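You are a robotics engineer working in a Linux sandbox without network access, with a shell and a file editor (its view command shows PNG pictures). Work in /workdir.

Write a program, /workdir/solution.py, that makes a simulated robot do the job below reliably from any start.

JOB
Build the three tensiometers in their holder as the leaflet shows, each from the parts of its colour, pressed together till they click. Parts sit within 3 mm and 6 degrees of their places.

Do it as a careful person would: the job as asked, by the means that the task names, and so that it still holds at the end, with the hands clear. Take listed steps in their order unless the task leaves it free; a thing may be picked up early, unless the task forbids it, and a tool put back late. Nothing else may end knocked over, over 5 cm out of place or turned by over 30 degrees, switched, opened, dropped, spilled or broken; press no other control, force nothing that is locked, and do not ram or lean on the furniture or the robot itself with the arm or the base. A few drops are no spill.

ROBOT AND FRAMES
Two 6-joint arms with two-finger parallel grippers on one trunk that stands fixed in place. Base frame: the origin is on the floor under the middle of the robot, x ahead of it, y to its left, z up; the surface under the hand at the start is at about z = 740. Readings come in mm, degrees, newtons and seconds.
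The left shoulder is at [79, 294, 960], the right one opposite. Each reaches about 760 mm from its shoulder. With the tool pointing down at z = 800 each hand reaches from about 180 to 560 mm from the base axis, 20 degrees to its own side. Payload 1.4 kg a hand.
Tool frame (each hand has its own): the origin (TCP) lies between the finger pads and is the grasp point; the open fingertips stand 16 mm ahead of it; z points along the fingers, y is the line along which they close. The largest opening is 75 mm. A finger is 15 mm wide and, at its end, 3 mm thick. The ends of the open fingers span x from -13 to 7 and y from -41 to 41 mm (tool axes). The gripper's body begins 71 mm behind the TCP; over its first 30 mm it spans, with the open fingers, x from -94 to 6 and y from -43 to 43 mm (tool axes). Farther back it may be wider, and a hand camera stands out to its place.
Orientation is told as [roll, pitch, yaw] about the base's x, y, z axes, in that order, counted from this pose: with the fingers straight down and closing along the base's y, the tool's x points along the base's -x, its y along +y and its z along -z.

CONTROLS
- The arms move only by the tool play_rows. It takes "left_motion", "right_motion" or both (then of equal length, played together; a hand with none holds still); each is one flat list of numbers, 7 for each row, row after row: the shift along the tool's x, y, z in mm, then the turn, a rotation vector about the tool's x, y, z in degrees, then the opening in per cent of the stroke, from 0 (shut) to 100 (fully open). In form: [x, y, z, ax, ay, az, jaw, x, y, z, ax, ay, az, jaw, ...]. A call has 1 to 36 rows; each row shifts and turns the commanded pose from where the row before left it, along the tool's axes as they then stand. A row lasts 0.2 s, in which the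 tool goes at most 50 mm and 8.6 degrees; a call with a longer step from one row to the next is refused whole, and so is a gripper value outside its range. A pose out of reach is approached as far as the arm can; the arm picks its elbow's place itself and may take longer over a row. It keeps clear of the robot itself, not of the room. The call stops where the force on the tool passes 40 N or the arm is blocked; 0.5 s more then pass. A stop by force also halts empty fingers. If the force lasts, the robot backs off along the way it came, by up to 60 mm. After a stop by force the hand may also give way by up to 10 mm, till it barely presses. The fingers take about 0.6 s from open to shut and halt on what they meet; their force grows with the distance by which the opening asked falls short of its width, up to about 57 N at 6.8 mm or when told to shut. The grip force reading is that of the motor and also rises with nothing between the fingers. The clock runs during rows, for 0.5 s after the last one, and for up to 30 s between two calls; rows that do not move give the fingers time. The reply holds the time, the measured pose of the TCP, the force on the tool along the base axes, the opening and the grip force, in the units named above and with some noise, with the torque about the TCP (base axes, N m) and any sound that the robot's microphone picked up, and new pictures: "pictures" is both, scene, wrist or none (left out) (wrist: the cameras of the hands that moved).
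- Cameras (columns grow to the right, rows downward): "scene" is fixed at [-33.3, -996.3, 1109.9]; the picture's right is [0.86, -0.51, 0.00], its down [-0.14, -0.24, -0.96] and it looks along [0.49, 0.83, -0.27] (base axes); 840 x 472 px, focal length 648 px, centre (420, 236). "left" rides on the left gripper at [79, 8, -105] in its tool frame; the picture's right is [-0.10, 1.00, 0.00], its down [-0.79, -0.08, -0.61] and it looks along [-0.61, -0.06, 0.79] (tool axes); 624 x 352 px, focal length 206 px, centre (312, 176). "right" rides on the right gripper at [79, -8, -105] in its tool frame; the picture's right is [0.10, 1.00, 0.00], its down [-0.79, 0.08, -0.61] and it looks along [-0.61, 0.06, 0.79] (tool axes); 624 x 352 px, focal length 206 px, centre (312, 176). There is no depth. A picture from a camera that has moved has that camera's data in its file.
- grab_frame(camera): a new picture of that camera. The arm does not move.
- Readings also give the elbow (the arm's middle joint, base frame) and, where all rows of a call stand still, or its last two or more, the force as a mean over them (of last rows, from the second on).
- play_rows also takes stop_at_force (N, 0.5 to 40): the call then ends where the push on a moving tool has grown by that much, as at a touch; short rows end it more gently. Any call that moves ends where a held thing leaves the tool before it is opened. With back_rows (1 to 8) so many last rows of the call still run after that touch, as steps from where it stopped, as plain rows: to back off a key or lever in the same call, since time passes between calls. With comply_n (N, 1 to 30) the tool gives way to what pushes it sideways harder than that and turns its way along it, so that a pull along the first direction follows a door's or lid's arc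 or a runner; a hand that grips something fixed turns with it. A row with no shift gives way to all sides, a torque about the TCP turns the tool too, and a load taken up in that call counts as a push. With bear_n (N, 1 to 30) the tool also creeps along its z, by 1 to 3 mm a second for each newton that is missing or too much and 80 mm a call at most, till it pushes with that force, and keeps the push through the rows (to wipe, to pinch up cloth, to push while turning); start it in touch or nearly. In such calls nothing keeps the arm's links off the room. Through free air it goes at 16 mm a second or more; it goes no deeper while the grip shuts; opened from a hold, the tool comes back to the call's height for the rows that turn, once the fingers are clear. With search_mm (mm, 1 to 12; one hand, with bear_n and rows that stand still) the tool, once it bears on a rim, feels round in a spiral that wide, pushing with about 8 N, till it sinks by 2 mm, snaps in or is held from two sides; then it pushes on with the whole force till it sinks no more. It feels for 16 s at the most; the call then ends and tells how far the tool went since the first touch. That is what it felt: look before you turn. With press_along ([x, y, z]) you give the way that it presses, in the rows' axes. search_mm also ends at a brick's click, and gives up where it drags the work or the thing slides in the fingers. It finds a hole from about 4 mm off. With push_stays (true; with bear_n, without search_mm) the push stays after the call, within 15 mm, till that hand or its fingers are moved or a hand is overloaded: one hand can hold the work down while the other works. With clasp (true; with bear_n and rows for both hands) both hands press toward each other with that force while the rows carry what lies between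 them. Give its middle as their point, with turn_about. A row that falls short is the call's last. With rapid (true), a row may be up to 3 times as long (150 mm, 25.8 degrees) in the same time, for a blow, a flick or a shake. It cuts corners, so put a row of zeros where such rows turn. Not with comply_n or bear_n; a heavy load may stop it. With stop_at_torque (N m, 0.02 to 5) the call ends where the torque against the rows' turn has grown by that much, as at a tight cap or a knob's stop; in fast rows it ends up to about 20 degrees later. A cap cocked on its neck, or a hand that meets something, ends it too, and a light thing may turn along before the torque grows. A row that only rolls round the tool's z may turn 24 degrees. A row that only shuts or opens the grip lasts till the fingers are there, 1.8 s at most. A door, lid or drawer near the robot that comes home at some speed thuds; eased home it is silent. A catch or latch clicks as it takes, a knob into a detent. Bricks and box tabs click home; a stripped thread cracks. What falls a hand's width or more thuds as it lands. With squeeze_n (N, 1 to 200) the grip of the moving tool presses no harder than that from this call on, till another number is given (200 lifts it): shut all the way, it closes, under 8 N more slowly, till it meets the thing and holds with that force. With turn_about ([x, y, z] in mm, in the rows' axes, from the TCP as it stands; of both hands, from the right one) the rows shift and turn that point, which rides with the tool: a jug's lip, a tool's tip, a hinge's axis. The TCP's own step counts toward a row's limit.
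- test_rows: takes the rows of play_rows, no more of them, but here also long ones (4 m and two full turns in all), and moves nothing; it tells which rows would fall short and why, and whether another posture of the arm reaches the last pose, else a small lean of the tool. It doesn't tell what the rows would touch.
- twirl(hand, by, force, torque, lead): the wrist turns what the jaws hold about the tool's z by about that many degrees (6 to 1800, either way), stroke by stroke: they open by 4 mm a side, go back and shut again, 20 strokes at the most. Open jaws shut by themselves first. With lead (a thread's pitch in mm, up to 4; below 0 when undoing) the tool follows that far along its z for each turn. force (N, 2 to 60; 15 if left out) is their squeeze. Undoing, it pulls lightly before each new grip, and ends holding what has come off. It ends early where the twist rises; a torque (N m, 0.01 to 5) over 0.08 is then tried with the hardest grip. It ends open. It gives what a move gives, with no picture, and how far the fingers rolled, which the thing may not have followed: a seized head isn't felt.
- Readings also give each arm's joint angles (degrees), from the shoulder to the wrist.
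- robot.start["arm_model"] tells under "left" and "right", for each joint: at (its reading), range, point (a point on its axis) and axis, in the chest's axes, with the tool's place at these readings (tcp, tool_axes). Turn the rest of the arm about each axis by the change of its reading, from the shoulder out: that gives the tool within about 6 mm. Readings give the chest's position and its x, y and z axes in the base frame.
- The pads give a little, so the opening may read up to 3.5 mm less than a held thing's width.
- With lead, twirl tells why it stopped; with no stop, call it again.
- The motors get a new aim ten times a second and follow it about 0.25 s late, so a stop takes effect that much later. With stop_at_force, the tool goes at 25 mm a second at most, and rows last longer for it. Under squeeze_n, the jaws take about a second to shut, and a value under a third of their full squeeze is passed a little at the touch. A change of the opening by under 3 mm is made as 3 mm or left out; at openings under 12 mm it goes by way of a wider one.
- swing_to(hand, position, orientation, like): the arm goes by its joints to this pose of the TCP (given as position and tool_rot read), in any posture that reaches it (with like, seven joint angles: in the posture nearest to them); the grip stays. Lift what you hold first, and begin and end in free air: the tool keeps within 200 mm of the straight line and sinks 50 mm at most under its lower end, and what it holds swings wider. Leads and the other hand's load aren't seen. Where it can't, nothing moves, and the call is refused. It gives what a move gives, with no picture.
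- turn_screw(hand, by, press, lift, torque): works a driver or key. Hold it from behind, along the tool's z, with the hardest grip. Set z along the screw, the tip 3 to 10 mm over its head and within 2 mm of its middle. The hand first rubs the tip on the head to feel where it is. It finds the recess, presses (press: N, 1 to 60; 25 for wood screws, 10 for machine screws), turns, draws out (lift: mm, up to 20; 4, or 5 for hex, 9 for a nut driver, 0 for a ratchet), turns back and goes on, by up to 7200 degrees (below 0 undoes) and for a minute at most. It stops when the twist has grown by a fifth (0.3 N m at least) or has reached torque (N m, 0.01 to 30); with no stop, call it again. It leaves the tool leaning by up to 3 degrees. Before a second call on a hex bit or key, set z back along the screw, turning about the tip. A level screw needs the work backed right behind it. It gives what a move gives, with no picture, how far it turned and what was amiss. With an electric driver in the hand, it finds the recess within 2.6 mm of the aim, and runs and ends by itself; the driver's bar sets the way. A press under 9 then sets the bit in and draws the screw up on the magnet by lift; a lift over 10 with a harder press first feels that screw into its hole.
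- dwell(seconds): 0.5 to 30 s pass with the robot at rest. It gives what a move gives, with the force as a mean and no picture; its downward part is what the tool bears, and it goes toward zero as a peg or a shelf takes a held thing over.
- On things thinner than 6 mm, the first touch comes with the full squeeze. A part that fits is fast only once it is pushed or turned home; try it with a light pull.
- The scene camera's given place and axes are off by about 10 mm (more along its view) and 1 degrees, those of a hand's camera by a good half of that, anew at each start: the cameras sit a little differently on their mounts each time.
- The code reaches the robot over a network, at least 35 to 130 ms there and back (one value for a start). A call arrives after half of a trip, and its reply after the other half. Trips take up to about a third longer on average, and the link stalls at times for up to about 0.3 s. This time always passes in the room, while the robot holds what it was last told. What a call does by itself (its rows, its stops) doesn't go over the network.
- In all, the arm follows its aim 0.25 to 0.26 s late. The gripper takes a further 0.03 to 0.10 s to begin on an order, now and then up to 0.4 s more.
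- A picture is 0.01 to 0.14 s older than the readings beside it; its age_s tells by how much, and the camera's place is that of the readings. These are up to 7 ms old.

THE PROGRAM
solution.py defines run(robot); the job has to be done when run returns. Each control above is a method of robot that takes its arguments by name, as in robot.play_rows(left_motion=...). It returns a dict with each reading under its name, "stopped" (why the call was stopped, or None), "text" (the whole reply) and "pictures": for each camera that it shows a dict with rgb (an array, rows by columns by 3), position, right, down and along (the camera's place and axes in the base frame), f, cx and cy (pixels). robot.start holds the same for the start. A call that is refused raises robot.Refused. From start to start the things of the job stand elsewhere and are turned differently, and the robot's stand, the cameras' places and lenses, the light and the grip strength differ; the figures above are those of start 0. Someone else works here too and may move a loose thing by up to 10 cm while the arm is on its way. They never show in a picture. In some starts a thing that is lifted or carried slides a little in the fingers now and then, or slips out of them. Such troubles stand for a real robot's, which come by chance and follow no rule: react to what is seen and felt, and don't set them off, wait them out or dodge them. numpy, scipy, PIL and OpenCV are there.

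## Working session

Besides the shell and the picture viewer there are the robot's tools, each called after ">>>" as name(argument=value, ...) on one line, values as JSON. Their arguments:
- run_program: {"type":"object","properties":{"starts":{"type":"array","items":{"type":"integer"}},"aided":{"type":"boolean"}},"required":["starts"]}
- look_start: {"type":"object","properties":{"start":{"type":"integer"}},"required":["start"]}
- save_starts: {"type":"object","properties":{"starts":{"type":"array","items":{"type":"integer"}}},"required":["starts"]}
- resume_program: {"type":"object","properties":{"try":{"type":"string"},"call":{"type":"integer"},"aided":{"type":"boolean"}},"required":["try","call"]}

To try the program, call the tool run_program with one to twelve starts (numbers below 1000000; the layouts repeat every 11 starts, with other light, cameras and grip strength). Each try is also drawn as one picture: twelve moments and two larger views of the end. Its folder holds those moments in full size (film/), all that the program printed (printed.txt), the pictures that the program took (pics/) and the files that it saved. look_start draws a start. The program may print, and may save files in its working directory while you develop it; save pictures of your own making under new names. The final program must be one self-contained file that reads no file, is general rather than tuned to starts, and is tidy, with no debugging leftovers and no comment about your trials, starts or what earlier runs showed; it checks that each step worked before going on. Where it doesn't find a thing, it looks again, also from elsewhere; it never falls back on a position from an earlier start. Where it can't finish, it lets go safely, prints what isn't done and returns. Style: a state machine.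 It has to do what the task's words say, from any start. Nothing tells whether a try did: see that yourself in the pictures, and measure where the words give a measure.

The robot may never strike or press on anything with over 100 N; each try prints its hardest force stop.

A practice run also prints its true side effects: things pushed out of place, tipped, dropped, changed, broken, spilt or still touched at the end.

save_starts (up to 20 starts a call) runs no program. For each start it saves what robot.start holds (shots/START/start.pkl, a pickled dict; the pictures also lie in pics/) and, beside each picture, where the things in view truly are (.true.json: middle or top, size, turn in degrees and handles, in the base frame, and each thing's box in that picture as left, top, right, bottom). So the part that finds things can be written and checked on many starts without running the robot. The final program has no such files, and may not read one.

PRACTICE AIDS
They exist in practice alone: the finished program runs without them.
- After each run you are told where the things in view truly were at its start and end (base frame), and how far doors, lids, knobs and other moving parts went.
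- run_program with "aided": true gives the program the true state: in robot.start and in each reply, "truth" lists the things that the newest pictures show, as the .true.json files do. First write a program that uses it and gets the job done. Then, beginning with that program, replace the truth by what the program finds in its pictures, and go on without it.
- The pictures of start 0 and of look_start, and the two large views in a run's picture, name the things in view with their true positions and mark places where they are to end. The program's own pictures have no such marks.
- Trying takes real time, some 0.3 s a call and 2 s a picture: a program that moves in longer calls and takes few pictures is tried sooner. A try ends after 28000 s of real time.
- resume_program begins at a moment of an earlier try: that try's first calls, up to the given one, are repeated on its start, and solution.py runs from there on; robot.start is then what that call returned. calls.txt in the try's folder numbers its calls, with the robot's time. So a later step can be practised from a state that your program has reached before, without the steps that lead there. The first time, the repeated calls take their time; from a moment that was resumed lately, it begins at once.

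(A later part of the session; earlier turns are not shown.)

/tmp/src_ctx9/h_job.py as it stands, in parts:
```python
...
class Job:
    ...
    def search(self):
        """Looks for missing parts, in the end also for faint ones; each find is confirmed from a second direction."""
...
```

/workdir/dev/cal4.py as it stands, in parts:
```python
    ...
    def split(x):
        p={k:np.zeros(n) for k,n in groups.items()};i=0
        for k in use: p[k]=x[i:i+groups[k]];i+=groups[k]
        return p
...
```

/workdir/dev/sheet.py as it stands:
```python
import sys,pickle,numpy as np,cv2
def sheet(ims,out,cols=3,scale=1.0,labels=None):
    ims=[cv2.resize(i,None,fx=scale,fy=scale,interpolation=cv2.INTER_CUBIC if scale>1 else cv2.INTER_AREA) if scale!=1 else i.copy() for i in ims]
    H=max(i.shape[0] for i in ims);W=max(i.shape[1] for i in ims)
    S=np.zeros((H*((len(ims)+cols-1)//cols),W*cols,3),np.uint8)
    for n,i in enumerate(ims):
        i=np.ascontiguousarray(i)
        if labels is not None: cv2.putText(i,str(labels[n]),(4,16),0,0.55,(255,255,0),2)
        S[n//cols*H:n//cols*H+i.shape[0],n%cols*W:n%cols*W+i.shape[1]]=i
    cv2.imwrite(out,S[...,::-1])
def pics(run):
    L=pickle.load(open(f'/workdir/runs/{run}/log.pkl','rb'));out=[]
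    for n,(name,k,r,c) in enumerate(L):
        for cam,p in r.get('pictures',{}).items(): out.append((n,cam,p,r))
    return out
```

```bash
cd /workdir; sed -n 183,203p runs/050_start92/dev.txt | cut -c1-150; sed -n '263,289p' runs/050_start92/log.txt | cut -c1-170; cat dev/ls.py; python dev/ls.py runs/050_start92 46,47,50,51,52,53
```

```text
[263 519s r736] thread 
      push 29.9 0N h 33.4 [ 2.1  2.5 -0.1  0.7 -0.7  0. ] [-6. -4.  3.]   
      push 19.9 0N h 29.9 [ 6.4  4.2 -0.2  1.3 -1.7  0. ] [-1.  0.  8.]   
      push 58.0 0N h 53.0 [-2.8 -2.5  0.1 -0.5  1.1 -0. ] [ 0.  1. -2.]   
[267 531s r751] try_again 
[268 533s r753] carry w 40.5
[269 535s r756] line_up 
   look 47 target [100 113] c [504.6 -20.5 819. ] t1.7 load 0.63 d [0. 0. 0. 0.] lean 47
[270 536s r758] try_again 
[271 537s r760] carry w 40.5
[272 541s r765] line_up 
   look 48 target [103 112] c [504.5 -20.2 818.7] t1.6 load 0.75 d [ 2.2 -0.   0.8  6.7] lean 53
[273 542s r767] try_again 
[274 543s r768] carry w 40.5
[275 548s r775] line_up 
   look 49 target [89 99] c [504.4 -20.1 819. ] t1.9 load 0.84 d [2.3 0.1 0.8 6.7] lean 53
   look 50 target [122 134] c [504.9 -20.4 819. ] t1.7 load 0.57 d [ 1.5 -0.2  0.7  4.3] lean 51
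[279 553s r783] thread 
      push 31.6 0N h 37.1 [ 6.   1.4  0.1  0.4 -1.7 -0.5] [-4. -5.  6.]   
      push 58.0 0N h 48.8 [-3.  -1.7 -0.1 -0.9  1.7  0.2] [ 0. -1. -2.]   
[282 563s r799] try_again 
263 519.4 right 2 [509.7, -10.8, 923.1] [1.7, -42.4, 30.3] w 39.3 g 6.2 F [-1.3, -0.6, -1.2]  
264 526.4 right 29 [512.4, -8.7, 904.1] [2.3, -43.2, 30.1] w 40.5 g 3.9 F [2.1, 0.5, 1.5]  
265 527.5 right 3 [511.5, -8.2, 899.5] [2.2, -43.1, 30.2] w 40.5 g 4.2 F [-5.8, -4.2, 3.4]  
266 528.8 right 3 [515.7, -6.6, 896.3] [2.3, -44.3, 30.1] w 40.5 g 4.5 F [-0.7, 0.1, 8.4]  
267 531.4 right 10 [506.8, -13.4, 918.7] [2.1, -40.9, 30.2] w 40.5 g 4.4 F [0.4, 0.6, -2.1]  
268 532.6 right 3 [506.4, -13.5, 943.8] [2.1, -41.0, 30.2] w 40.5 g 4.1 F [-2.0, -0.7, -2.0]  
269 534.6 right 7 [506.9, -6.2, 941.5] [4.9, -40.1, -1.6] w 40.5 g 4.0 F [-2.6, -2.2, 0.8]  
270 535.6 right 2 [506.9, -6.1, 941.6] [4.9, -40.1, -1.6] w 40.5 g 3.8 F [-3.0, -2.0, -0.9]  
271 537.3 right 3 [506.0, -6.4, 964.3] [4.8, -40.0, -1.5] w 40.5 g 4.2 F [-1.3, -0.7, -1.9]  
272 540.9 right 15 [512.7, -12.3, 936.7] [-5.4, -50.8, 75.3] w 40.5 g 4.3 F [-2.4, 0.3, -1.2]  
273 541.9 right 2 [512.8, -12.3, 936.8] [-5.4, -50.8, 75.3] w 40.5 g 3.7 F [-2.3, -0.6, 0.0]  
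274 543.3 right 3 [511.7, -12.5, 959.1] [-5.3, -50.8, 75.3] w 40.5 g 3.8 F [0.0, -0.1, -2.2]  
275 547.9 right 20 [508.8, -5.8, 934.6] [6.8, -53.9, -23.9] w 40.5 g 3.5 F [-3.5, -2.7, 0.0]  
276 548.9 right 2 [508.7, -5.8, 934.7] [6.9, -53.9, -23.9] w 40.5 g 3.7 F [-0.6, -1.9, -1.3]  
277 550.6 right 4 [508.0, -8.7, 910.9] [9.9, -54.7, -26.6] w 40.5 g 4.5 F [2.2, 3.2, 1.4]  
278 551.7 right 2 [508.0, -8.7, 910.9] [9.9, -54.7, -26.6] w 40.5 g 3.9 F [1.1, 2.4, 0.9]  
279 553.2 right 2 [510.3, -10.7, 914.3] [9.1, -52.3, -25.8] w 40.5 g 4.2 F [-3.9, -2.3, 0.5]  
280 559.9 right 30 [516.1, -9.1, 895.7] [11.8, -53.3, -28.5] w 40.5 g 3.6 F [-0.7, -0.1, 5.4]  
281 561.1 right 3 [516.6, -8.9, 892.9] [11.1, -53.2, -28.4] w 40.5 g 4.1 F [-3.8, -4.6, 5.7]  
282 563.1 right 7 [507.4, -12.3, 903.6] [6.6, -50.7, -24.1] w 40.5 g 4.7 F [0.4, -0.6, -1.6]  
283 564.3 right 3 [506.4, -12.9, 928.2] [6.3, -50.5, -23.7] w 40.5 g 4.1 F [-0.3, -0.4, -1.5]  
284 572.0 right 35 [514.6, -15.5, 935.6] [-8.5, -53.9, 107.4] w 40.5 g 4.0 F [0.7, 0.5, 1.8]  
285 573.0 right 2 [514.7, -15.5, 935.8] [-8.5, -53.9, 107.5] w 40.5 g 4.6 F [2.7, 1.4, -0.1]  
286 574.6 right 3 [514.3, -16.5, 960.0] [-8.9, -53.9, 107.7] w 40.5 g 4.0 F [-6.4, -1.5, -2.7]  
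287 577.1 right 9 [514.0, -15.9, 915.3] [-8.1, -53.9, 107.1] w 40.5 g 4.0 F [7.2, 1.1, 0.4]  
288 578.4 right 2 [514.0, -14.9, 916.8] [-8.3, -53.9, 107.4] w 56.4 g 0.1 F [-1.6, -1.0, 0.4]  
289 580.2 right 6 [513.7, -15.4, 984.4] [-8.7, -53.9, 107.7] w 56.4 g 0.0 F [-9.6, -2.3, -2.5]  
import sys,cv2; sys.path.insert(0,'/workdir/dev'); from sheet import sheet
run=sys.argv[1]; ns=[int(x) for x in sys.argv[2].split(',')]; sc=float(sys.argv[3]) if len(sys.argv)>3 else .5
sheet([cv2.imread(f'/workdir/runs/{run}/L{n:03d}.jpg')[...,::-1] for n in ns],'/workdir/v/s.png',cols=int(sys.argv[4]) if len(sys.argv)>4 else 2,scale=sc,labels=ns)[ WARN:0@0.011] global loadsave.cpp:275 findDecoder imread_('/workdir/runs/runs/050_start92/L046.jpg'): can't open/read file: check file path/integrity
Traceback (most recent call last):
  File "/workdir/dev/ls.py", line 3, in <module>
    sheet([cv2.imread(f'/workdir/runs/{run}/L{n:03d}.jpg')[...,::-1] for n in ns],'/workdir/v/s.png',cols=int(sys.argv[4]) if len(sys.argv)>4 else 2,scale=sc,labels=ns)
           ~~~~~~~~~~~~~~~~~~~~~~~~~~~~~~~~~~~~~~~~~~~~~~~^^^^^^^^^^
TypeError: 'NoneType' object is not subscriptable
```

View /workdir/v/s.png

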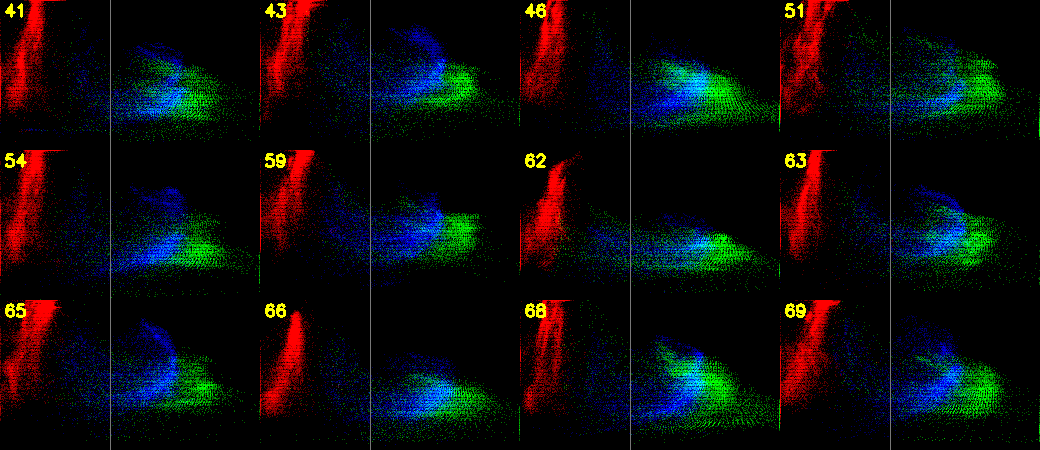

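```bash
cd /workdir; python dev/ls.py 050_start92 46,47,50,51,52,53
```

```text
(no output)
```

View /workdir/v/s.png

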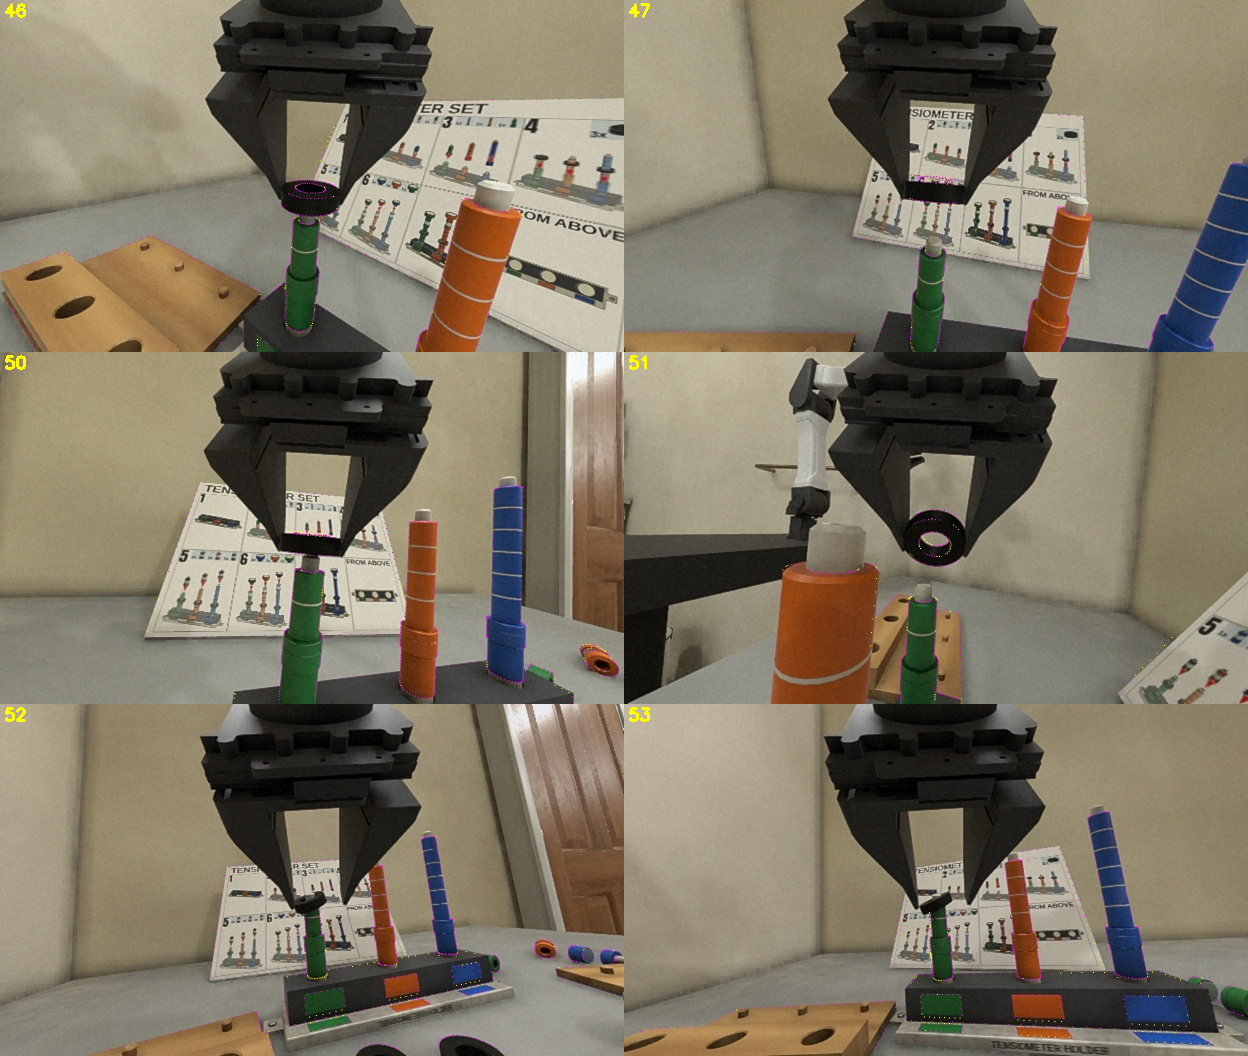

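```bash
cd /workdir; cat src/g_plan.py
```

```text
from f_world import *  #DEV


# ---------------------------------------------------------------- planning

Grip = namedtuple("Grip", "arm T width cost")
Hold = namedtuple("Hold", "cost tool opening way_out")
Transfer = namedtuple("Transfer", "cost part grip pick goal")

LIFT, HOVER, STAND_OFF, PRESS_PLANNED = 45.0, 24.0, 65.0, 28.0
JOINT_LEVERS = np.array([8.0, 8.0, 6.0, 4.0, 3.0, 1.5])


def grips_for(part, arms):
    """The ways of holding a part, each as the part's pose in the tool's frame."""
    heights = {"cup": {52: 0, 57: 0.2, 22: 0.5}, "collar": {5.7: 0, 7.2: 1.5}, "tube": {8: 0, 39: 0.3}, "gauge": {25.5: 0, 20.5: 1},
               "shaft": {8: 1, part.length - 14: 1, **{h: 0.2 * k for k, h in enumerate(np.arange(part.length - 26, 35, -24))}}
               }[part.kind]
    pads = {(0, 0, 3): 0, (0, 0, 7.5): 0.3, (0, 0, 10.5): 0.7, (0, 0, 12.5): 2}
    if part.kind == "collar":
        pads = {(0.5, 0, 12.3): 0.3, (2.2, 0, 13.2): 0, (3.5, 0, 13.6): 0.4}
    elif part.kind != "gauge":
        heights[part.length - 1.5] = 3
    grips = []
    for arm, pad in itertools.product(arms, pads):
        for height, lean in itertools.product(heights, np.arange(-180, 180, 7.5)):
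            radius = next(radius for _, high, radius, _ in part.sections if height < high)
            T = pose(pad, about(1, 180 + lean)) @ pose(-height * UP)
            grips.append(Grip(arm, T, 2 * radius, pads[pad] + heights[height] + 0.4 * ramp(abs(lean), 35, 10)))
        if part.length < FULL_OPEN - 4 and part.kind != "collar":
            grips += [Grip(arm, pose(np.add(pad, (x, 0, 0)), about(0, side)) @ pose(-part.middle), part.length,
                           2 + pads[pad] + abs(x) / 3) for side in (90, -90) for x in (0, -3.5, 3.5)]
    return grips


class Space:
    """What one arm has to keep clear of."""

    NEAR, TOUCH, MARGIN = 7.0, 0.3, 24.0

    def __init__(self, world, arm, without=(), extra=(), other_parked=True):
        self.arm, other = arm, world.drive.other(arm)
        other_arm = [Cylinder(pose(c), -r, r, r) for c, r in zip(*other.bulk(other.park if other_parked else other.q))]
        own_base = [Cylinder(pose(arm.model.root), -110, 35, 62)]
        things = [thing for thing in (*world.obstacles, *extra) if thing not in without]
        self.groups = [[box] for box in world.room()] + [other_arm, own_base] + [thing.solids() for thing in things]
        self.bounds = [(np.min([s.T[:3, 3] - s.extent for s in solids], 0), np.max([s.T[:3, 3] + s.extent for s in solids], 0))
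                       for solids in self.groups]

    def gaps(self, q, opening, load, far):
        """The distance from the arm to each obstacle, up to far, for each row of joint angles."""
        centres, radii = self.arm.spheres(q, opening, load)
        owners, radii = np.repeat(np.arange(len(centres)), len(radii)), np.tile(radii, len(centres))
        gaps, centres = np.full((len(self.groups), len(centres)), float(far)), centres.reshape(-1, 3)
        bottoms = centres[:, 2] - radii - far
        for gap, solids, (low, high) in zip(gaps, self.groups, self.bounds):
            near = np.flatnonzero(bottoms < high[2])
            for k in (1, 0):
                near = near[np.abs(centres[near, k] - (low[k] + high[k]) / 2) - radii[near] < (high[k] - low[k]) / 2 + far]
            if len(near):
                distances = np.min([solid.distance(centres[near]) for solid in solids], 0)
                np.minimum.at(gap, owners[near], distances - radii[near])
        return gaps.T

    def toll(self, tools, opening, wanted=NEAR, slack=0.0):
        """What it costs to pass along each row of tool poses; infinite where that can't be done."""
        q = self.arm.solve(tools)
        cost, ok = np.full(len(q), np.inf), joint_room(q).min(1) > 1
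        if ok.any():
            gaps = self.gaps(q[ok].reshape(-1, 6), opening, None, wanted).reshape(ok.sum(), q.shape[1], -1).min(1)
            tight = (1 - gaps / wanted) ** 2
            cost[ok] = np.where(gaps.min(1) > self.TOUCH - slack, 0.4 * tight[:, 0] + 3 * tight[:, 1:].sum(1), np.inf)
        return cost

    def route(self, goal):
        """A free path to the goal, as joint angles for each row: the nearer to a thing, the slower. None if there is none."""
        arm = self.arm
        opening = arm.opening if arm.load else max(arm.opening, arm.jaw)
        corners = self.corners(goal, opening)
        if corners is None:
            return None
        q = np.vstack([np.linspace(a, b, 2 + int(norm((b - a) * JOINT_LEVERS) / 4)) for a, b in zip(corners, corners[1:])])
        gaps = minimum_filter1d(self.gaps(q, opening, arm.load, 70).min(1), 21)[1:]
        steps = difference(links(q[1:])[3], links(q[:-1])[3])
        shifts, turns = norm(steps[:, :3]), norm(steps[:, 3:])
        rows = np.cumsum(np.maximum((shifts + 2 * turns) / np.clip(0.55 * gaps, 10, 36), turns / 5.5))
        return np.vstack([q[1:][np.diff(np.floor(rows), prepend=0) > 0], goal])

    def corners(self, goal, opening):
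        """The corners of a free path in joint space, from a lazily checked roadmap; None if there is none."""
        arm, ends = self.arm, np.array([self.arm.q, goal])
        slack = 0.8 * self.gaps(ends, opening, arm.load, self.MARGIN) - 0.5

        def free(q):
            away = norm((q[:, None] - ends) * JOINT_LEVERS)[..., None]
            needed = np.minimum((slack + 0.12 * away).min(1), 0.8 * self.MARGIN)
            return (self.gaps(q, opening, arm.load, self.MARGIN) >= needed).all(1)

        def passable(a, b):
            return free(np.linspace(a, b, 3 + int(norm((b - a) * JOINT_LEVERS) / 10))).all()

        if passable(*ends):
            return ends
        random = np.random.default_rng(0)
        raised = arm.solve(shifted(arm.model.tool(ends)[:, None], grid([0, -60], [0], [30, 70, 130]))).reshape(-1, 6)
        blend = ends[0] + random.random((160, 1)) * (ends[1] - ends[0])
        folded = blend + random.random((160, 1)) * (np.c_[blend[:, 0], np.tile([-15, 95, 60, 0, 0], (160, 1))] - blend)
        nodes = np.vstack([raised, folded + random.normal(size=(160, 6)) * [8, 8, 8, 12, 8, 10]])
        nodes = nodes[joint_room(nodes) > 2]
        nodes = np.vstack([ends, nodes[free(nodes)]])
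        lengths, checked = norm((nodes[:, None] - nodes) * JOINT_LEVERS) + 20, set()
        for _ in range(1500):
            total, previous = dijkstra(lengths, indices=1, return_predecessors=True)
            if np.isinf(total[0]):
                break
            path = [0]
            while path[-1] != 1:
                path.append(previous[path[-1]])
            for a, b in zip(path, path[1:]):
                if (a, b) not in checked and not passable(nodes[a], nodes[b]):
                    lengths[a, b] = lengths[b, a] = np.inf
                    break
                checked.add((a, b))
            else:
                return nodes[path]
        return None


def posture_cost(q):
    return np.where(joint_room(q) > 2, 4 * ramp(joint_room(q), 14, 2) ** 2 + (q[..., 4] / 65) ** 2 + (q[..., 5] / 120) ** 2,
                    np.inf)


def sight_cost(cameras, point):
    """It is bad if a point is out of the picture, or level with the camera, where its distance doesn't show."""
    _, down, ahead = carry(inverse(cameras), [point])[:, 0].T
    return 5 * ramp(np.abs(down / ahead), 0.7, 0.9) + 1.5 * ramp(np.abs(unit(point - cameras[:, :3, 3])[:, 2]), 0.35, 0.15)


class Site:
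    """A part at one place, with the ways in which a hand can get at it there."""

    SPINS = pose(np.zeros(3), about(2, np.arange(0.0, 360.0, 10.0)))

    def __init__(self, world, part, grips, without, extra=(), rise=LIFT, seat=False):
        self.world, self.part, self.grips = world, part, grips
        self.without, self.extra, self.rise, self.seat = without, extra, rise, seat
        self.tools = along(part.T[:3, 3], part.axis) @ self.SPINS @ inverse(np.array([g.T for g in grips]))[:, None]
        self.rough = np.full(self.tools.shape[:2], np.inf)
        usable = (np.abs(self.tools[..., 2, 1]) < 0.55) & (self.tools[..., 2, 2] < 0.45)
        for arm in {grip.arm for grip in grips}:
            own = usable & np.array([grip.arm is arm for grip in grips])[:, None]
            T, hand = self.tools[own], arm.hand_spheres(30.0)
            q = arm.solve(T)
            cost = np.maximum(posture_cost(q), posture_cost(arm.solve(shifted(T, rise * UP)))) + 4 * np.abs(T[:, 2, 1])
            cost[(T[:, 2, :3] @ hand[:, :3].T - hand[:, 3]).min(1) + T[:, 2, 3] < TABLE] = np.inf
            for tried in (tool for hand, tool in world.tried if hand is arm):
                cost += 2.5 * (norm(T[:, :3, 3] - tried[:3, 3]) < 15) * ((T[:, :3, :3] * tried[:3, :3]).sum((1, 2)) > 2.85)
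            if seat:
                cost += 12 * (T[:, 2, 0] > -0.1) + sight_cost(T @ arm.model.mount(), part.point(-10))
            if seat and part.kind in PUSH_FITS:
                lead = arm.pressing(q, PRESS_PLANNED)
                cost = np.where(joint_room(lead) > 0, cost + np.abs(lead - q)[:, 3:].sum(1) / 12, np.inf)
            self.rough[own] = cost
        self.least, self.holds, self.spaces = self.rough.min(1), {}, {}

    def with_grips(self, grips):
        """The same site for a part as it sits in the hand; on the bench it may be let go of a little higher."""
        for higher in (0, 2, 5, 9)[:1 if self.seat else 4]:
            site = Site(self.world, self.part.at(shifted(self.part.T, higher * UP)), grips, self.without, self.extra,
                        self.rise, self.seat)
            if site.hold(0):
                break
        return site

    def hold(self, k):
        """The best way to be at the part with one of the grips, or None."""
        if k not in self.holds:
            self.holds[k] = min(self.options(k), key=lambda hold: hold.cost, default=None)
        return self.holds[k]

    def options(self, k):
        arm, _, width, _ = self.grips[k]
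        if arm not in self.spaces:
            self.spaces[arm] = [Space(self.world, arm, self.without, [*self.extra, *own]) for own in ([], [self.part])]
        around, with_part = self.spaces[arm]
        spins = np.flatnonzero(np.isfinite(self.rough[k]))
        best = np.inf
        for margin, aside in ((14, 0), (7, 0), (7, 1.7), (7, -1.7)):
            tools, opening = self.tools[k, spins] @ pose([0, aside, 0]), min(width + margin, FULL_OPEN)
            costs = self.rough[k, spins] + with_part.toll(tools[:, None], opening)
            for cost, tool, rough in sorted(zip(costs, tools, self.rough[k, spins]), key=lambda row: row[0]):
                if cost >= best:
                    break
                rising = around.toll(shifted(tool, np.linspace(0, self.rise, 6)[1:, None] * UP)[None], width)[0]
                if np.isfinite(rising):
                    back = -tool[:3, 2]
                    ways = STAND_OFF * unit([back, back + UP, UP, back * [1, 1, 0] + 0.2 * UP])
                    paths = shifted(tool, ways[:, None] * np.array([0, 0.12, 0.26, 0.42, 0.6, 0.8, 1])[:, None])
                    tolls = with_part.toll(paths, opening) + 0.5 * with_part.toll(paths[:, -1:], opening, Space.MARGIN)
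                    total = rough + tolls.min() + 0.5 * rising
                    if total < best:
                        best = total
                        yield Hold(total, tool, opening, ways[tolls.argmin()])
            if best < self.least[k] + 1:
                break

    def cheapest(self):
        """What the easiest hold on the part costs."""
        bounds, best = self.least + [grip.cost for grip in self.grips], np.inf
        for k in np.argsort(bounds):
            if bounds[k] >= best - 1:
                return best
            if self.hold(k):
                best = min(best, self.hold(k).cost + self.grips[k].cost)
        return best


def least_cost(source, goal):
    return source.least + goal.least + [grip.cost for grip in source.grips]


def transfer(source, goal, limit=np.inf):
    """The cheapest way to take a part from one site to another in one grip, or None."""
    bounds, best = least_cost(source, goal), None
    for k in np.argsort(bounds):
        if bounds[k] >= limit - 0.3:
            break
        if source.hold(k) and goal.hold(k):
            cost = source.hold(k).cost + goal.hold(k).cost + source.grips[k].cost
            if cost < limit:
                limit, best = cost, Transfer(cost, source.part, source.grips[k], source.hold(k), goal)
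    return best


class Planner:
    """Chooses how to take each part to its place, and where to look from."""

    GOOD_ENOUGH = 13.0

    def __init__(self, world):
        self.world, self.arms, self.judged = world, world.drive.arms, []

    def short_of_seat(self, kind, colour):
        """A collar is let go of where the hand's body nears the top of the shaft; it slides the rest of the way."""
        return max(1.0, self.world.entry(kind, colour) - 80) if kind == "collar" else 0.0

    def seat(self, part, colour, grips):
        """The site of a part's place on its stack."""
        T, entry = self.world.place_of(part.kind, colour, upright=True), self.world.entry(part.kind, colour)
        short = self.short_of_seat(part.kind, colour)
        return Site(self.world, part.at(shifted(T, short * UP)), grips, [part], rise=entry - short + HOVER, seat=True)

    def free_spots(self, part):
        """A few places on the bare bench with room all round, in easy reach."""
        x0, _, y0, y1 = self.world.bench
        spots = grid(np.arange(x0 + 65, 600, 15), np.arange(y0 + 100, y1 - 150, 15), [TABLE + 0.8])
        room = np.min([solid.distance(spots + 8 * UP) for thing in self.world.things if thing is not part
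                       for solid in thing.solids()], 0) - part.length / 2
        room = np.min([room, spots[:, 0] - x0 - 30, spots[:, 1] - y0 - 70], 0)
        awkward = np.min([np.abs(norm((spots - arm.model.root)[:, :2]) - 370) for arm in self.arms], 0)
        room[(np.abs(spots - self.world.holder.centre)[:, 1] < 270) & (spots[:, 0] > self.world.holder.centre[0] - 100)] = 0
        worth = np.where(room > 18, np.minimum(room, 65) - 0.25 * awkward - 0.03 * norm(spots - part.centre), -np.inf)
        chosen = []
        while len(chosen) < 4 and np.isfinite(worth.max()):
            chosen.append(spots[worth.argmax()])
            worth[norm(spots - chosen[-1]) < 130] = -np.inf
        return chosen

    def rests(self, part, grips):
        """Sites on the bench at which a part can be set down."""
        return [Site(self.world, part.resting(spot, tilt, yaw), grips, [part])
                for spot in self.free_spots(part) for tilt in RESTING_TILTS[part.kind][:1 if part.kind == "collar" else 3]
                for yaw in (np.arange(0, 360, 30) if tilt else [0])]

    def fetch(self, parts, colour):
        """The next transfer toward seating one of these parts, and whether it ends on the stack."""
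        grips = grips_for(parts[0], self.arms)
        sources = [Site(self.world, part, grips, [part]) for part in parts]
        seat = self.seat(parts[0], colour, grips)
        direct = min(filter(None, (transfer(source, seat) for source in sources)), key=lambda t: t.cost, default=None)
        if direct and direct.cost < self.GOOD_ENOUGH:
            return direct, True
        for source in sources:
            detour = self.regrasp(source, seat, direct.cost - 3 if direct else np.inf)
            if detour:
                return detour, False
        return (direct, True) if direct else (self.clear_round(parts[0]), False)

    def take_hold(self, part):
        """A hold on a part that stands on its stack, for pressing it there."""
        site = Site(self.world, part, grips_for(part, self.arms), [part], rise=8.0, seat=True)
        return transfer(site, site)

    def rescue(self, steps):
        """A transfer that brings a part forward which the stacks, as they will be at its turn, would shut in."""
        world = self.world
        for part in [p for p in world.parts if norm(p.centre - world.holder.centre) < 330 and p not in self.judged]:
            turns = [k for k, step in enumerate(steps) if part.serves(*step)]
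            grips, later = grips_for(part, self.arms), world.finished(steps[:max(turns, default=0)])
            now, then = (Site(world, part, grips, world.parts, extra).cheapest() for extra in ((), later))
            if then > now + 2.5:
                move = self.set_aside(Site(world, part, grips, [part]), self.rests(part, grips)) or self.clear_round(part)
                if move:
                    return move
            self.judged.append(part)
        return None

    def nearest_rest(self, part, grips):
        """The easiest place on the bench for a part that is in the hand."""
        rests = [rest for rest in (site.with_grips(grips) for site in self.rests(part, grips)) if rest.hold(0)]
        return min(rests, key=lambda rest: rest.hold(0).cost + norm(rest.part.centre - part.centre) / 200, default=None)

    def regrasp(self, source, seat, limit):
        """A transfer to a place on the bench from which the part can be seated, or at least is nearer to upright."""
        part, best = source.part, None
        if np.isinf(source.cheapest()):
            return None
        rests = self.rests(part, source.grips)
        bounds = [max(least_cost(source, rest).min(), least_cost(rest, seat).min()) for rest in rests]
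        for bound, rest in sorted(zip(bounds, rests), key=lambda row: row[0])[:25]:
            onward = bound < limit - 1 and transfer(rest, seat, limit)
            first = onward and transfer(source, rest, limit)
            if first:
                best, limit = first, max(first.cost, onward.cost)
        if np.isinf(limit):
            return self.set_aside(source, [rest for rest in rests if rest.part.tilt < part.tilt + 5])
        return best

    @staticmethod
    def set_aside(source, rests):
        best = None
        for rest in sorted(rests, key=lambda rest: least_cost(source, rest).min())[:12]:
            best = transfer(source, rest, best.cost if best else np.inf) or best
        return best

    def clear_round(self, part):
        """A transfer that takes a loose neighbour out of the way."""
        for other in sorted(self.world.parts, key=lambda other: norm(other.centre - part.centre))[1:]:
            if norm(other.centre - part.centre) < 110:
                source = Site(self.world, other, grips_for(other, self.arms), [other])
                rests = [rest for rest in self.rests(other, source.grips) if norm(rest.part.centre - part.centre) > 130]
                move = self.set_aside(source, rests)
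                if move:
                    return move
        return None

    def vantage(self, point, used, arms=None):
        """An arm and joint angles from which its camera sees a point, from a direction unlike the used ones."""
        best = (-np.inf, None, None)
        for arm in arms or self.arms:
            yaws, tilts, reach = grid(np.arange(-75, 76, 25), np.arange(-20, 81, 20), [110, 170]).T
            tools = tool_pose(np.tile(point, (len(yaws), 1)), yaws + bearing(point - arm.model.root), tilts)
            tools = tools @ pose(-np.c_[np.full(len(reach), 50), 0 * reach, reach])
            costs = posture_cost(arm.solve(tools)) + 3 * Space(self.world, arm).toll(tools[:, None], FULL_OPEN, 35.0)
            for tool, cost in zip(tools[costs < 5], costs[costs < 5]):
                eye = (tool @ arm.model.mount())[:3, 3]
                hidden = cast_all(self.world.fixtures, eye, (point - eye)[None])[0][0] < 0.9
                worth = min([angle(eye - point, other - point) for other in used] + [45]) / 10 - cost - 5 * hidden
                worth -= norm((arm.solve(tool) - arm.q) * JOINT_LEVERS) / 600
                if worth > best[0]:
                    best = (worth, arm, arm.solve(tool))
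        return best[1:]
```

```bash
cd /workdir; sed -n '/^def support/,$p' src/e_finding.py
```

```text
def support(part, views, tellings):
    """How well a part's outline explains the pictures: its score and the most that it could score."""
    score = most = 0.0
    for view, telling in zip(views, tellings):
        drawn = view.render(part, 2)
        if drawn:
            (x0, y0, x1, y1), depth, surface = drawn
            window = np.s_[y0:y1, x0:x1]
            weight = telling[window] * (view.depth[window] > np.where(np.isfinite(depth), depth, depth.min()) - 4)
            weights, perfect = template(surface, part.colour)
            maps = np.dstack([view.maps[part.colour][window], view.maps[WHITE][window], np.ones_like(weight)])
            score += ((weights * maps).sum(2) * weight).sum()
            most += (perfect * weight).sum()
    return score, most


def floors_near(place, known):
    """Heights of the level surfaces on which a part may rest near a place."""
    boxes = [box for thing in known if isinstance(thing, (Holder, Rack)) for box in thing.solids() if box.half[0] > 6]
    return sorted({TABLE} | {round(box.T[2, 3] + box.half[2]) for box in boxes
                             if box.distance(np.r_[place[:2], box.T[2, 3]]) < 25})


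def guesses_near(seed, floors, part, views, images):
    """The best resting poses of a part round a place, by sliding its outline over the pictures."""
    shifts = grid(np.arange(-24, 25, 2), np.arange(-24, 25, 2), np.array(floors) - TABLE)
    found = []
    for tilt in RESTING_TILTS[part.kind]:
        for yaw in np.arange(0, 360, 20) if 0 < tilt < 180 else [0]:
            guess, total = part.resting(seed, tilt, yaw), 0.0
            for view, image in zip(views, images):
                drawn = view.render(guess, 2, clip=False)
                if drawn:
                    (x0, y0, x1, y1), _, surface = drawn
                    moved = np.clip(view.project(guess.centre + shifts)[0] - view.project(guess.centre)[0], -70, 70)
                    r = int(np.abs(moved).max()) + 1
                    size, centre = (x1 - x0 + 2 * r, y1 - y0 + 2 * r), ((x0 + x1 - 1) / 2, (y0 + y1 - 1) / 2)
                    scores = cv2.matchTemplate(cv2.getRectSubPix(image, size, centre), template(surface, part.colour)[0],
                                               cv2.TM_CCORR)
                    total = total + view.sample(scores, moved[None] + r)[0]
            found.append((np.max(total), guess.at(shifted(guess.T, shifts[np.argmax(total)]))))
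    return [guess for _, guess in sorted(found, key=lambda f: -f[0])[:2]], max(f[0] for f in found)


def settle(part, known):
    """Snaps a part onto a resting pose that it is close to; gives the uncertainty of its pose."""
    tilt = min(RESTING_TILTS[part.kind], key=lambda t: abs(t - part.tilt))
    rests = [part.resting(np.r_[part.centre[:2], z], tilt, bearing(part.axis)) for z in floors_near(part.centre, known)]
    rest = min(rests, key=lambda option: norm(option.centre - part.centre))
    if abs(tilt - part.tilt) > 7 or norm(rest.centre - part.centre) > 3.5:
        return spread(2.0, 4.0)
    part.T = rest.T
    return spread([2.0, 2.0, 0.35], [0.25, 0.25, 0.01] if tilt in (0, 180) else [1.0, 1.0, 4.0])


def refine(part, views, known):
    """Fits a guess to the edges in the pictures; gives the share of them that agree."""
    fit_body(part, views, spread(5.0, 4.0 if part.tilt < 1 else 11.0), (6, 5, 4, 3, 2), known)
    agreeing, expected, _ = fit_body(part, views, settle(part, known), (3, 2), known)
    return agreeing / (expected + 10)


def find_parts(views, bench, wanted, known, least):
    """Looks for the wanted parts where their colour is not yet accounted for; gives those found."""
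    xs, ys = np.arange(bench[0], min(bench[1], 850), 5.0), np.arange(bench[2], bench[3], 5.0)
    wanted, found = list(wanted), []
    for colour in sorted({part.colour for part in wanted}):
        progress = True
        while progress and any(part.colour == colour for part in wanted):
            tellings = [view.telling(colour) for view in views]
            images = [(view.maps[colour], telling) for view, telling in zip(views, tellings)]
            votes = np.max([vote(views, images, xs, ys, TABLE + z) for z in (10, 24, 55)], 0)
            kinds = {part.kind: part for part in wanted if part.colour == colour}
            seeds = list(peaks(ramp(votes, 0.35, 0.8), xs, ys, 1.8, 0.08)[:len(kinds) + 6])
            if list(kinds) == ["gauge"]:
                dials = vote(views, [(v.maps[WHITE], v.telling(WHITE)) for v in views], xs, ys, TABLE + 38)
                seeds += list(peaks(dials, xs, ys, 3.0, 0.2)[:4])
            matches = [m for seed in seeds for m in matches_near(seed, kinds.values(), views, tellings, known + found, least)]
            progress = False
            for _, part in sorted(matches, key=lambda match: -match[0]):
                sought = [p for p in wanted if (p.kind, p.colour) == (part.kind, colour)]
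                score, most = support(part, views, [view.telling(colour) for view in views])
                if sought and score > least * most + 30 and not any(overlap(part, other) for other in found):
                    wanted.remove(sought[0])
                    found.append(part)
                    progress = True
                    for view in views:
                        view.paint([part])
    return found


def matches_near(seed, kinds, views, tellings, known, least):
    """Scored poses of those kinds of part that fit the pictures near a place."""
    colour, around = next(iter(kinds)).colour, seed + grid([-15, 0, 15], [-15, 0, 15], [12, 45])
    worth = [view.read_at(telling, around, 12)[0].mean() / norm(view.eye - seed) ** 2
             for view, telling in zip(views, tellings)]
    order = [k for k in np.argsort(worth)[::-1][:7] if worth[k] > 0]
    views, tellings = [views[k] for k in order], [tellings[k] for k in order]
    images = [evidence(v, colour, v.project(seed + 20 * UP)[1], t) for v, t in zip(views[:4], tellings)]
    options = [guesses_near(seed, floors_near(seed, known), part, views, images) for part in kinds] if views else []
    matches = []
    for guesses, score in options:
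        if score < max(20, 0.7 * max(option[1] for option in options)):
            continue
        flipped = guesses[0].at(pose(2 * guesses[0].centre - guesses[0].T[:3, 3], guesses[0].T[:3, :3] @ DOWN))
        for part in guesses + [flipped] * (60 < flipped.tilt < 120):
            share = refine(part, views, known)
            score, most = support(part, views, tellings)
            if share > least and score > least * most:
                matches.append((score * (0.5 + share), part))
    return matches


def overlap(part, other):
    return min(solid.distance(part.centre[None])[0] for solid in other.solids()) < 0.4 * min(part.radius, part.length / 2)
```

```bash
cd /workdir; cat > dev/th.py <<'E'
import sys,re,os
n=0
for run in sys.argv[1:]:
    if not os.path.exists(run+'/dev.txt'): continue
    st=None; P=[]; name=''; look=''
    for l in open(run+'/dev.txt'):
        m=re.match(r'\[(\d+) .*?\] (\w+) ?(.*)',l)
        if m:
            if st=='thread':
                n+=1
                if m[2]!='leave': print(run[5:],m[1],name,w,m[2],look,'|',' '.join(P))
            st=m[2]; P=[]
            if st=='approach': name=re.search(r'(left|right) lean \S+ h\S+',m[3])[0]
            if st=='carry': w=m[3]
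        elif l.startswith('      push'): t=l.split(); P.append(t[1]+'/'+t[4])
        elif l.startswith('   look') and 'load' in l: look=re.sub(r'\s+',' ',l.split('load')[1].strip())
print(n,'threads')
E
python dev/th.py runs/04[12]_* runs/050_* runs/03[68]_*; grep -n "def tool_pose" -A8 src/a_geometry.py
```

```text
042_start81 293 right lean 30 h12 w 39.1 try_again 0.73 d [ 0. -0. 0.3 -0.2] lean 30 | 31.1/32.1 21.1/27.2 57.0/50.1
050_start83 401 right lean 38 h13 w 39.2 try_again 0.82 d [ 0.1 0.1 -0.1 0. ] lean 35 | 113.4/118.0 103.4/111.4 138.0/131.7
050_start88 293 right lean 30 h12 w 41.1 try_again 0.74 d [-0.4 -0.2 0.1 -0.2] lean 30 | 32.2/37.8 58.0/52.1
050_start88 307 right lean 30 h12 w 41.3 try_again 0.70 d [-0.1 -0.1 -0.5 5.7] lean 36 | 31.3/33.4 21.3/28.7 58.0/49.5
050_start88 365 right lean 30 h12 w 40.3 try_again 0.67 d [-0.1 -0.1 0.5 -0.4] lean 30 | 72.5/78.6 98.0/92.4
050_start91 261 right lean 30 h12 w 41.0 try_again 0.68 d [-1.1 0.2 -0.4 -0.5] lean 30 | 32.3/38.0 58.0/53.6
050_start91 272 right lean 30 h12 w 41.8 try_again 0.31 d [-0.6 0.7 -0.7 0.5] lean 31 | 29.7/35.8 58.0/52.2
050_start91 281 right lean 30 h12 w 41.8 try_again 0.69 d [-1.9 -0.5 -1.3 1.1] lean 31 | 26.8/33.0 58.0/55.7
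050_start92 267 right lean 38 h13 w 39.3 try_again 0.80 d [-0.1 0.1 0. 0.2] lean 38 | 29.9/33.4 19.9/29.9 58.0/53.0
050_start92 282 right lean 38 h13 w 40.5 try_again 0.57 d [ 1.5 -0.2 0.7 4.3] lean 51 | 31.6/37.1 58.0/48.8
050_start92 388 right lean 82 h9 w 41.4 try_again 0.78 d [ 0.2 0. -0.2 0.2] lean 81 | 23.1/28.1 58.0/58.3
036_start45 347 right lean 38 h13 w 39.3 try_again 0.75 d [ 2.3 0.2 1.2 -0.1] lean 37 | 110.4/110.8 100.4/105.6 137.0/130.6
036_start48 293 right lean 30 h13 w 39.6 try_again 0.63 d [ 2.1 -0.3 1.3 -1.2] lean 29 | 109.8/116.2 137.0/131.8
036_start48 302 right lean 30 h13 w 40.3 try_again 0.33 d [ 1.5 -0.1 0.7 0.9] lean 31 | 110.3/115.7 137.0/130.4
036_start48 315 right lean 30 h13 w 40.3 recover 0.38 d [ 1.1 0.2 0.9 -0.9] lean 29 | 110.5/114.9 100.5/105.4 75.5/73.1
038_start54 285 right lean 45 h13 w 39.7 try_again 0.76 d [ 0.4 -0.1 0.4 0.3] lean 45 | 30.3/36.5 57.0/51.6
150 threads
113:def tool_pose(position, yaw, tilt):
114-    """The tool pointing down, leant forward by tilt and then turned by yaw."""
115-    return pose(position, about(2, yaw) @ about(1, -np.asarray(tilt, float)) @ DOWN)
116-
117-
118-def grid(*axes):
119-    return np.stack(np.meshgrid(*axes, indexing="ij"), -1).reshape(-1, len(axes)).astype(float)
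120-
121-
```

```bash
cd /workdir; sed -n '/^\[702 /,/^\[764 /p' runs/050_start92/dev.txt | cut -c1-140 | head -60
```

```text
[702 1777s r1881] choose 
[702 1777s r1881] approach green gauge at [ 271. -222.  759.] t0 left lean 38 h22 cost 1.6 open 62 -> STACK
   look 206 target [44 73] c [ 271.4 -222.1  758.6] t0.5
   look 207 target [51 92] c [ 271.5 -222.2  758.5] t0.9
[709 1800s r1894] grasp 
   look 208 load 0.72 d [ 2.1  0.9 -0.4  1.3] lean 39
[712 1804s r1899] carry w 47.1
[713 1811s r1905] line_up 
   look 209 target [ 98 123] c [505.8 -19.9 842.6] t0.2 load 0.71 d [ 2.2  0.9 -1.   0.6] lean 38
   look 210 target [ 90 138] c [506.  -20.1 842.2] t0.4 load 0.71 d [ 2.2  0.7 -1.   0.6] lean 38
[721 1820s r1915] enter 
      push 5.5 0N h 10.5 [ 3.5 -1.8 -0.  -0.5 -0.8  0. ] [ 1. -1.  4.]   
      push 5.5 0N h 10.5 [ 3.5 -1.8 -0.  -0.5 -0.8  0. ] [ 1. -1.  4.]   
      push 5.5 2N h 10.1 [ 3.4 -2.1 -0.  -0.5 -1.  -0. ] [ 3. -2.  6.]   
      push 5.1 4N h 10.0 [ 3.6 -1.6 -0.  -0.4 -1.1 -0. ] [ 6. -4.  8.]   
      push 5.0 6N h 9.1 [ 2.8 -1.  -0.  -0.2 -0.9  0.1] [ 2. -1.  7.]   
      push 9.1 0N h 12.0 [ 1.7 -0.9 -0.   0.1 -0.5  0.1] [-4.  3. -2.]   
      push 15.5 0N h 17.1 [ 0.9 -0.  -0.   0.3 -0.1  0. ] [-5.  3. -1.]   
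[728 1827s r1927] line_up 
   look 211 target [ 91 139] c [506.  -19.8 842. ] t0.4 load 0.73 d [ 2.4  0.7 -1.2  0.7] lean 38
   look 212 target [ 94 139] c [506.  -19.8 841.8] t0.3 load 0.75 d [ 2.3  0.8 -1.2  0.7] lean 38
[733 1832s r1934] enter 
      push 5.5 0N h 11.4 [ 4.8 -4.4 -0.  -1.  -1.5 -0.1] [ 4. -3.  4.]   
      push 6.4 0N h 11.3 [ 4.9 -3.8 -0.  -1.  -1.2 -0. ] [-4.  2.  0.]   
      push 6.3 2N h 10.7 [ 3.1 -1.6 -0.  -0.8 -1.   0. ] [-3.  2.  3.]   
      push 5.7 4N h 10.3 [ 3.  -2.1 -0.  -0.8 -1.  -0. ] [-1. -0.  5.]   
      push 5.3 6N h 9.8 [ 3.2 -1.6 -0.  -0.7 -1.  -0. ] [ 3. -2.  7.]   
      push 9.8 0N h 11.6 [ 0.6 -0.4 -0.  -0.4 -0.1 -0. ] [-4.  3. -2.]   
      push 15.5 0N h 16.6 [-0.2  0.3  0.  -0.2  0.  -0.1] [-6.  4. -3.]   
[740 1840s r1943] line_up 
   look 213 target [ 91 140] c [506.  -19.7 841.9] t0.4 load 0.71 d [ 2.3  0.8 -1.1  0.7] lean 38
   look 214 target [ 88 135] c [506.  -19.6 841.9] t0.3 load 0.72 d [ 2.3  0.8 -1.   0.7] lean 38
[745 1845s r1950] enter 
      push 5.5 0N h 7.2 [ 0.5 -0.2 -0.  -0.  -0.1  0. ] [ 2. -1.  1.]   
      push 2.2 0N h 2.8 [-0.3  0.3  0.   0.  -0.   0. ] [-0. -0. -1.]   
      push 0.0 0N h 2.9 [ 2.5 -1.6 -0.  -0.4 -0.7  0.1] [ 5. -4.  3.]   
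      push 0.0 2N h 2.0 [ 0.2 -0.6 -0.  -0.1 -0.3 -0. ] [ 2. -2.  4.]   
[749 1849s r1957] press 
      push 0.0 6N h -0.9 [-3.4  2.7  0.   0.5  0.4  0. ] [-4.  2.  3.]   
      push 0.0 10N h -1.8 [-3.4  2.8  0.   0.8  0.8  0. ] [-2.  2.  6.]   
      push 0.0 14N h -2.8 [-3.7  3.8  0.   1.   0.8  0. ] [ 3. -2. 12.]   
      push 0.0 18N h -4.6 [-5.2  5.4  0.   1.2  1.1  0.1] [ 2. -2. 15.]   
      push 0.0 22N h -5.6 [-5.4  5.5 -0.   1.6  1.4  0.1] [-3.  2. 16.]   
      push 0.0 26N h -8.5 [-7.1  6.6 -0.   2.2  1.8  0.1] [-1.  0. 18.]   
      push 0.0 30N h -9.4 [-7.8  7.8 -0.   2.3  2.   0.1] [-2.  1. 21.]   
      push 0.0 34N h -12.2 [-8.4  8.4 -0.   2.7  2.2  0.2] [-1. -1. 22.] snap  
      push 0.0 0N h -0.3 [-2.8  1.6  0.   0.6  0.7 -0.1] [-0.  1. -1.]   
[758 1860s r1975] plumb 
[761 1868s r1987] leave 
[763 1871s r1989] verify 
   look 215 target [63 91] c [505.7 -19.7 842.5] t0.2
   check 48/74 share 0.72 at 0 [-0.4  0.6  0.6] 1.8
[764 1872s r1990] choose 
```

```bash
cd /workdir; cat > dev/ih.py <<'E'
"""in-hand offset along the sight line (+ = toward the camera) at the last look before each first entry, and the attempts needed"""
import sys,re,os,collections,numpy as np
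D=collections.defaultdict(list)
for run in sys.argv[1:]:
    if not os.path.exists(run+'/dev.txt'): continue
    d=None; n=0; first=None
    for l in open(run+'/dev.txt'):
        m=re.match(r'\[(\d+) .*?\] (\w+) ?(.*)',l)
        if m:
            if m[2]=='approach': kind=m[3].split()[1]; lean=re.search(r'lean (\S+)',m[3])[1]; n=0; first=None
            if m[2] in('enter','thread'):
                n+=1; first=first or d
            if m[2] in('press','leave') and n: D[kind].append((first[0]*.6-first[2]*.8,first[0]*.8+first[2]*.6,n)); n=0
        elif l.startswith('   look') and 'load' in l: d=[float(x) for x in re.search(r' d \[(.*?)\]',l)[1].split()]
for k,v in D.items():
    v=np.array(v); print(k,len(v),'toward cam %.2f sd %.2f across %.2f'%(v[:,0].mean(),v[:,0].std(),v[:,1].mean()),' by attempts',{int(n):(int((v[:,2]==n).sum()),round(float(v[v[:,2]==n,0].mean()),1)) for n in np.unique(v[:,2])})
E
python dev/ih.py runs/04[12]_*; echo; python dev/ih.py runs/050_*
```

```text
cup 66 toward cam -1.19 sd 1.12 across 0.21  by attempts {1: (66, -1.2)}
shaft 66 toward cam -0.48 sd 1.20 across 0.05  by attempts {1: (65, -0.5), 3: (1, 3.2)}
collar 66 toward cam -0.27 sd 0.16 across 0.02  by attempts {1: (65, -0.3), 2: (1, -0.2)}
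tube 65 toward cam -0.03 sd 0.58 across -0.39  by attempts {1: (52, 0.0), 2: (7, -0.4), 3: (4, -0.3), 5: (2, 0.1)}
gauge 65 toward cam 0.91 sd 1.25 across 0.35  by attempts {1: (56, 0.9), 2: (3, 0.7), 3: (6, 1.1)}

cup 33 toward cam -1.11 sd 1.30 across 0.27  by attempts {1: (33, -1.1)}
shaft 33 toward cam -0.21 sd 0.98 across 0.10  by attempts {1: (33, -0.2)}
collar 33 toward cam -0.26 sd 0.26 across 0.05  by attempts {1: (30, -0.3), 2: (3, -0.0)}
tube 32 toward cam -0.33 sd 0.42 across -0.29  by attempts {1: (25, -0.3), 2: (4, -0.2), 3: (3, -0.4)}
gauge 32 toward cam 1.26 sd 0.91 across 0.31  by attempts {1: (18, 1.0), 2: (7, 1.5), 3: (7, 1.8)}
```

```bash
cd /workdir; cat dev/lo.py; cat dev/lib.py | head -30; nproc
```

```text
exec(open('/workdir/dev/lib.py').read())
def records(pat='029_*'):
    seqs=[]
    for run in sorted(glob.glob('/workdir/runs/'+pat)):
        last=None
        for f in sorted(glob.glob(run+'/load_*.pkl')):
            r=pickle.load(open(f,'rb')); r['run']=run.split('/')[-1]
            if not np.isfinite(r['given']).all() or not np.isfinite(r['result']).all(): continue
            if last is None or not np.allclose(last['first'],r['first']): seqs.append([])
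            seqs[-1].append(r); last=r
    return seqs
def lean(T): a=T[:3,2]; return np.degrees(np.arctan2(-a[0],-a[2]))
def setup(r):
    arm=Arm(r['hand']); arm.model.values=r['values']; arm.opening=r['opening']; g=r['given']
    v=View(dict(rgb=r['rgb'],f=r['f'],cx=r['c'][0]+.5,cy=r['c'][1]+.5,right=g[:3,0],down=g[:3,1],along=g[:3,2],position=g[:3,3]),arm.model,r['opening'],r['other'],r['light'])
    arm.load=Part(r['kind'],r['colour'],r['first']); arm.taken=r['first']
    return arm,v,v.T@inverse(arm.model.mount()),[Part('stack',c,T,s) for c,T,s in r['stacks']]
def draw(v,b,things,k=3):
    im=cv2.resize(np.clip((v.rgb/255)**.7*255,0,255).astype(np.uint8),None,fx=k,fy=k,interpolation=cv2.INTER_CUBIC)
    s=Sighting.of(v,b,things,2)
    if s:
        for u,e in zip(v.project(carry(b.T,s.points))[0],s.errors()):
            x,y=np.rint((u+.5)*k-.5).astype(int); im[y:y+2,x:x+2]=(255,0,255) if abs(e)<1 else (255,255,0)
    u=v.project(b.centre)[0]*k; x,y=int(u[0]),int(max(u[1],200))
    return im[y-200:y+200,x-106:x+106][::-1,::-1]
import sys,pickle,json,glob,os
sys.path.insert(0,'/workdir/dev')
G={'__name__':'solution'}
exec(open('/workdir/solution.py').read(),G)
globals().update({k:v for k,v in G.items() if k!='__name__'})
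from sheet import sheet
def picture(path):
    p=json.load(open(path[:-4]+'.json')); p['rgb']=cv2.imread(path)[...,::-1]; return p
import re
def ck(run,n):
    fs=sorted(glob.glob(f'/workdir/runs/{run}/ck_*.pkl')); f=[x for x in fs if int(x[-8:-4])<=n][-1]
    j=pickle.load(open(f,'rb'))[0]; j.world.__dict__.setdefault('given_up',[]); return j
def logpose(run,n):
    l=open(f'/workdir/runs/{run}/log.txt').read().split('\n')[n-1]; v=[json.loads(x) for x in re.findall(r'\[[^\]]*\]',l)]
    h=l.split()[2]; return h,{h+'_position':v[0],h+'_tool_rot':v[1],h+'_width':float(l.split(' w ')[1].split()[0]),h+'_contact_force':v[2]}
def at(job,run,n):
    h,r=logpose(run,n); arm=[a for a in job.drive.arms if a.hand==h][0]; arm.note(r); return arm
2
```

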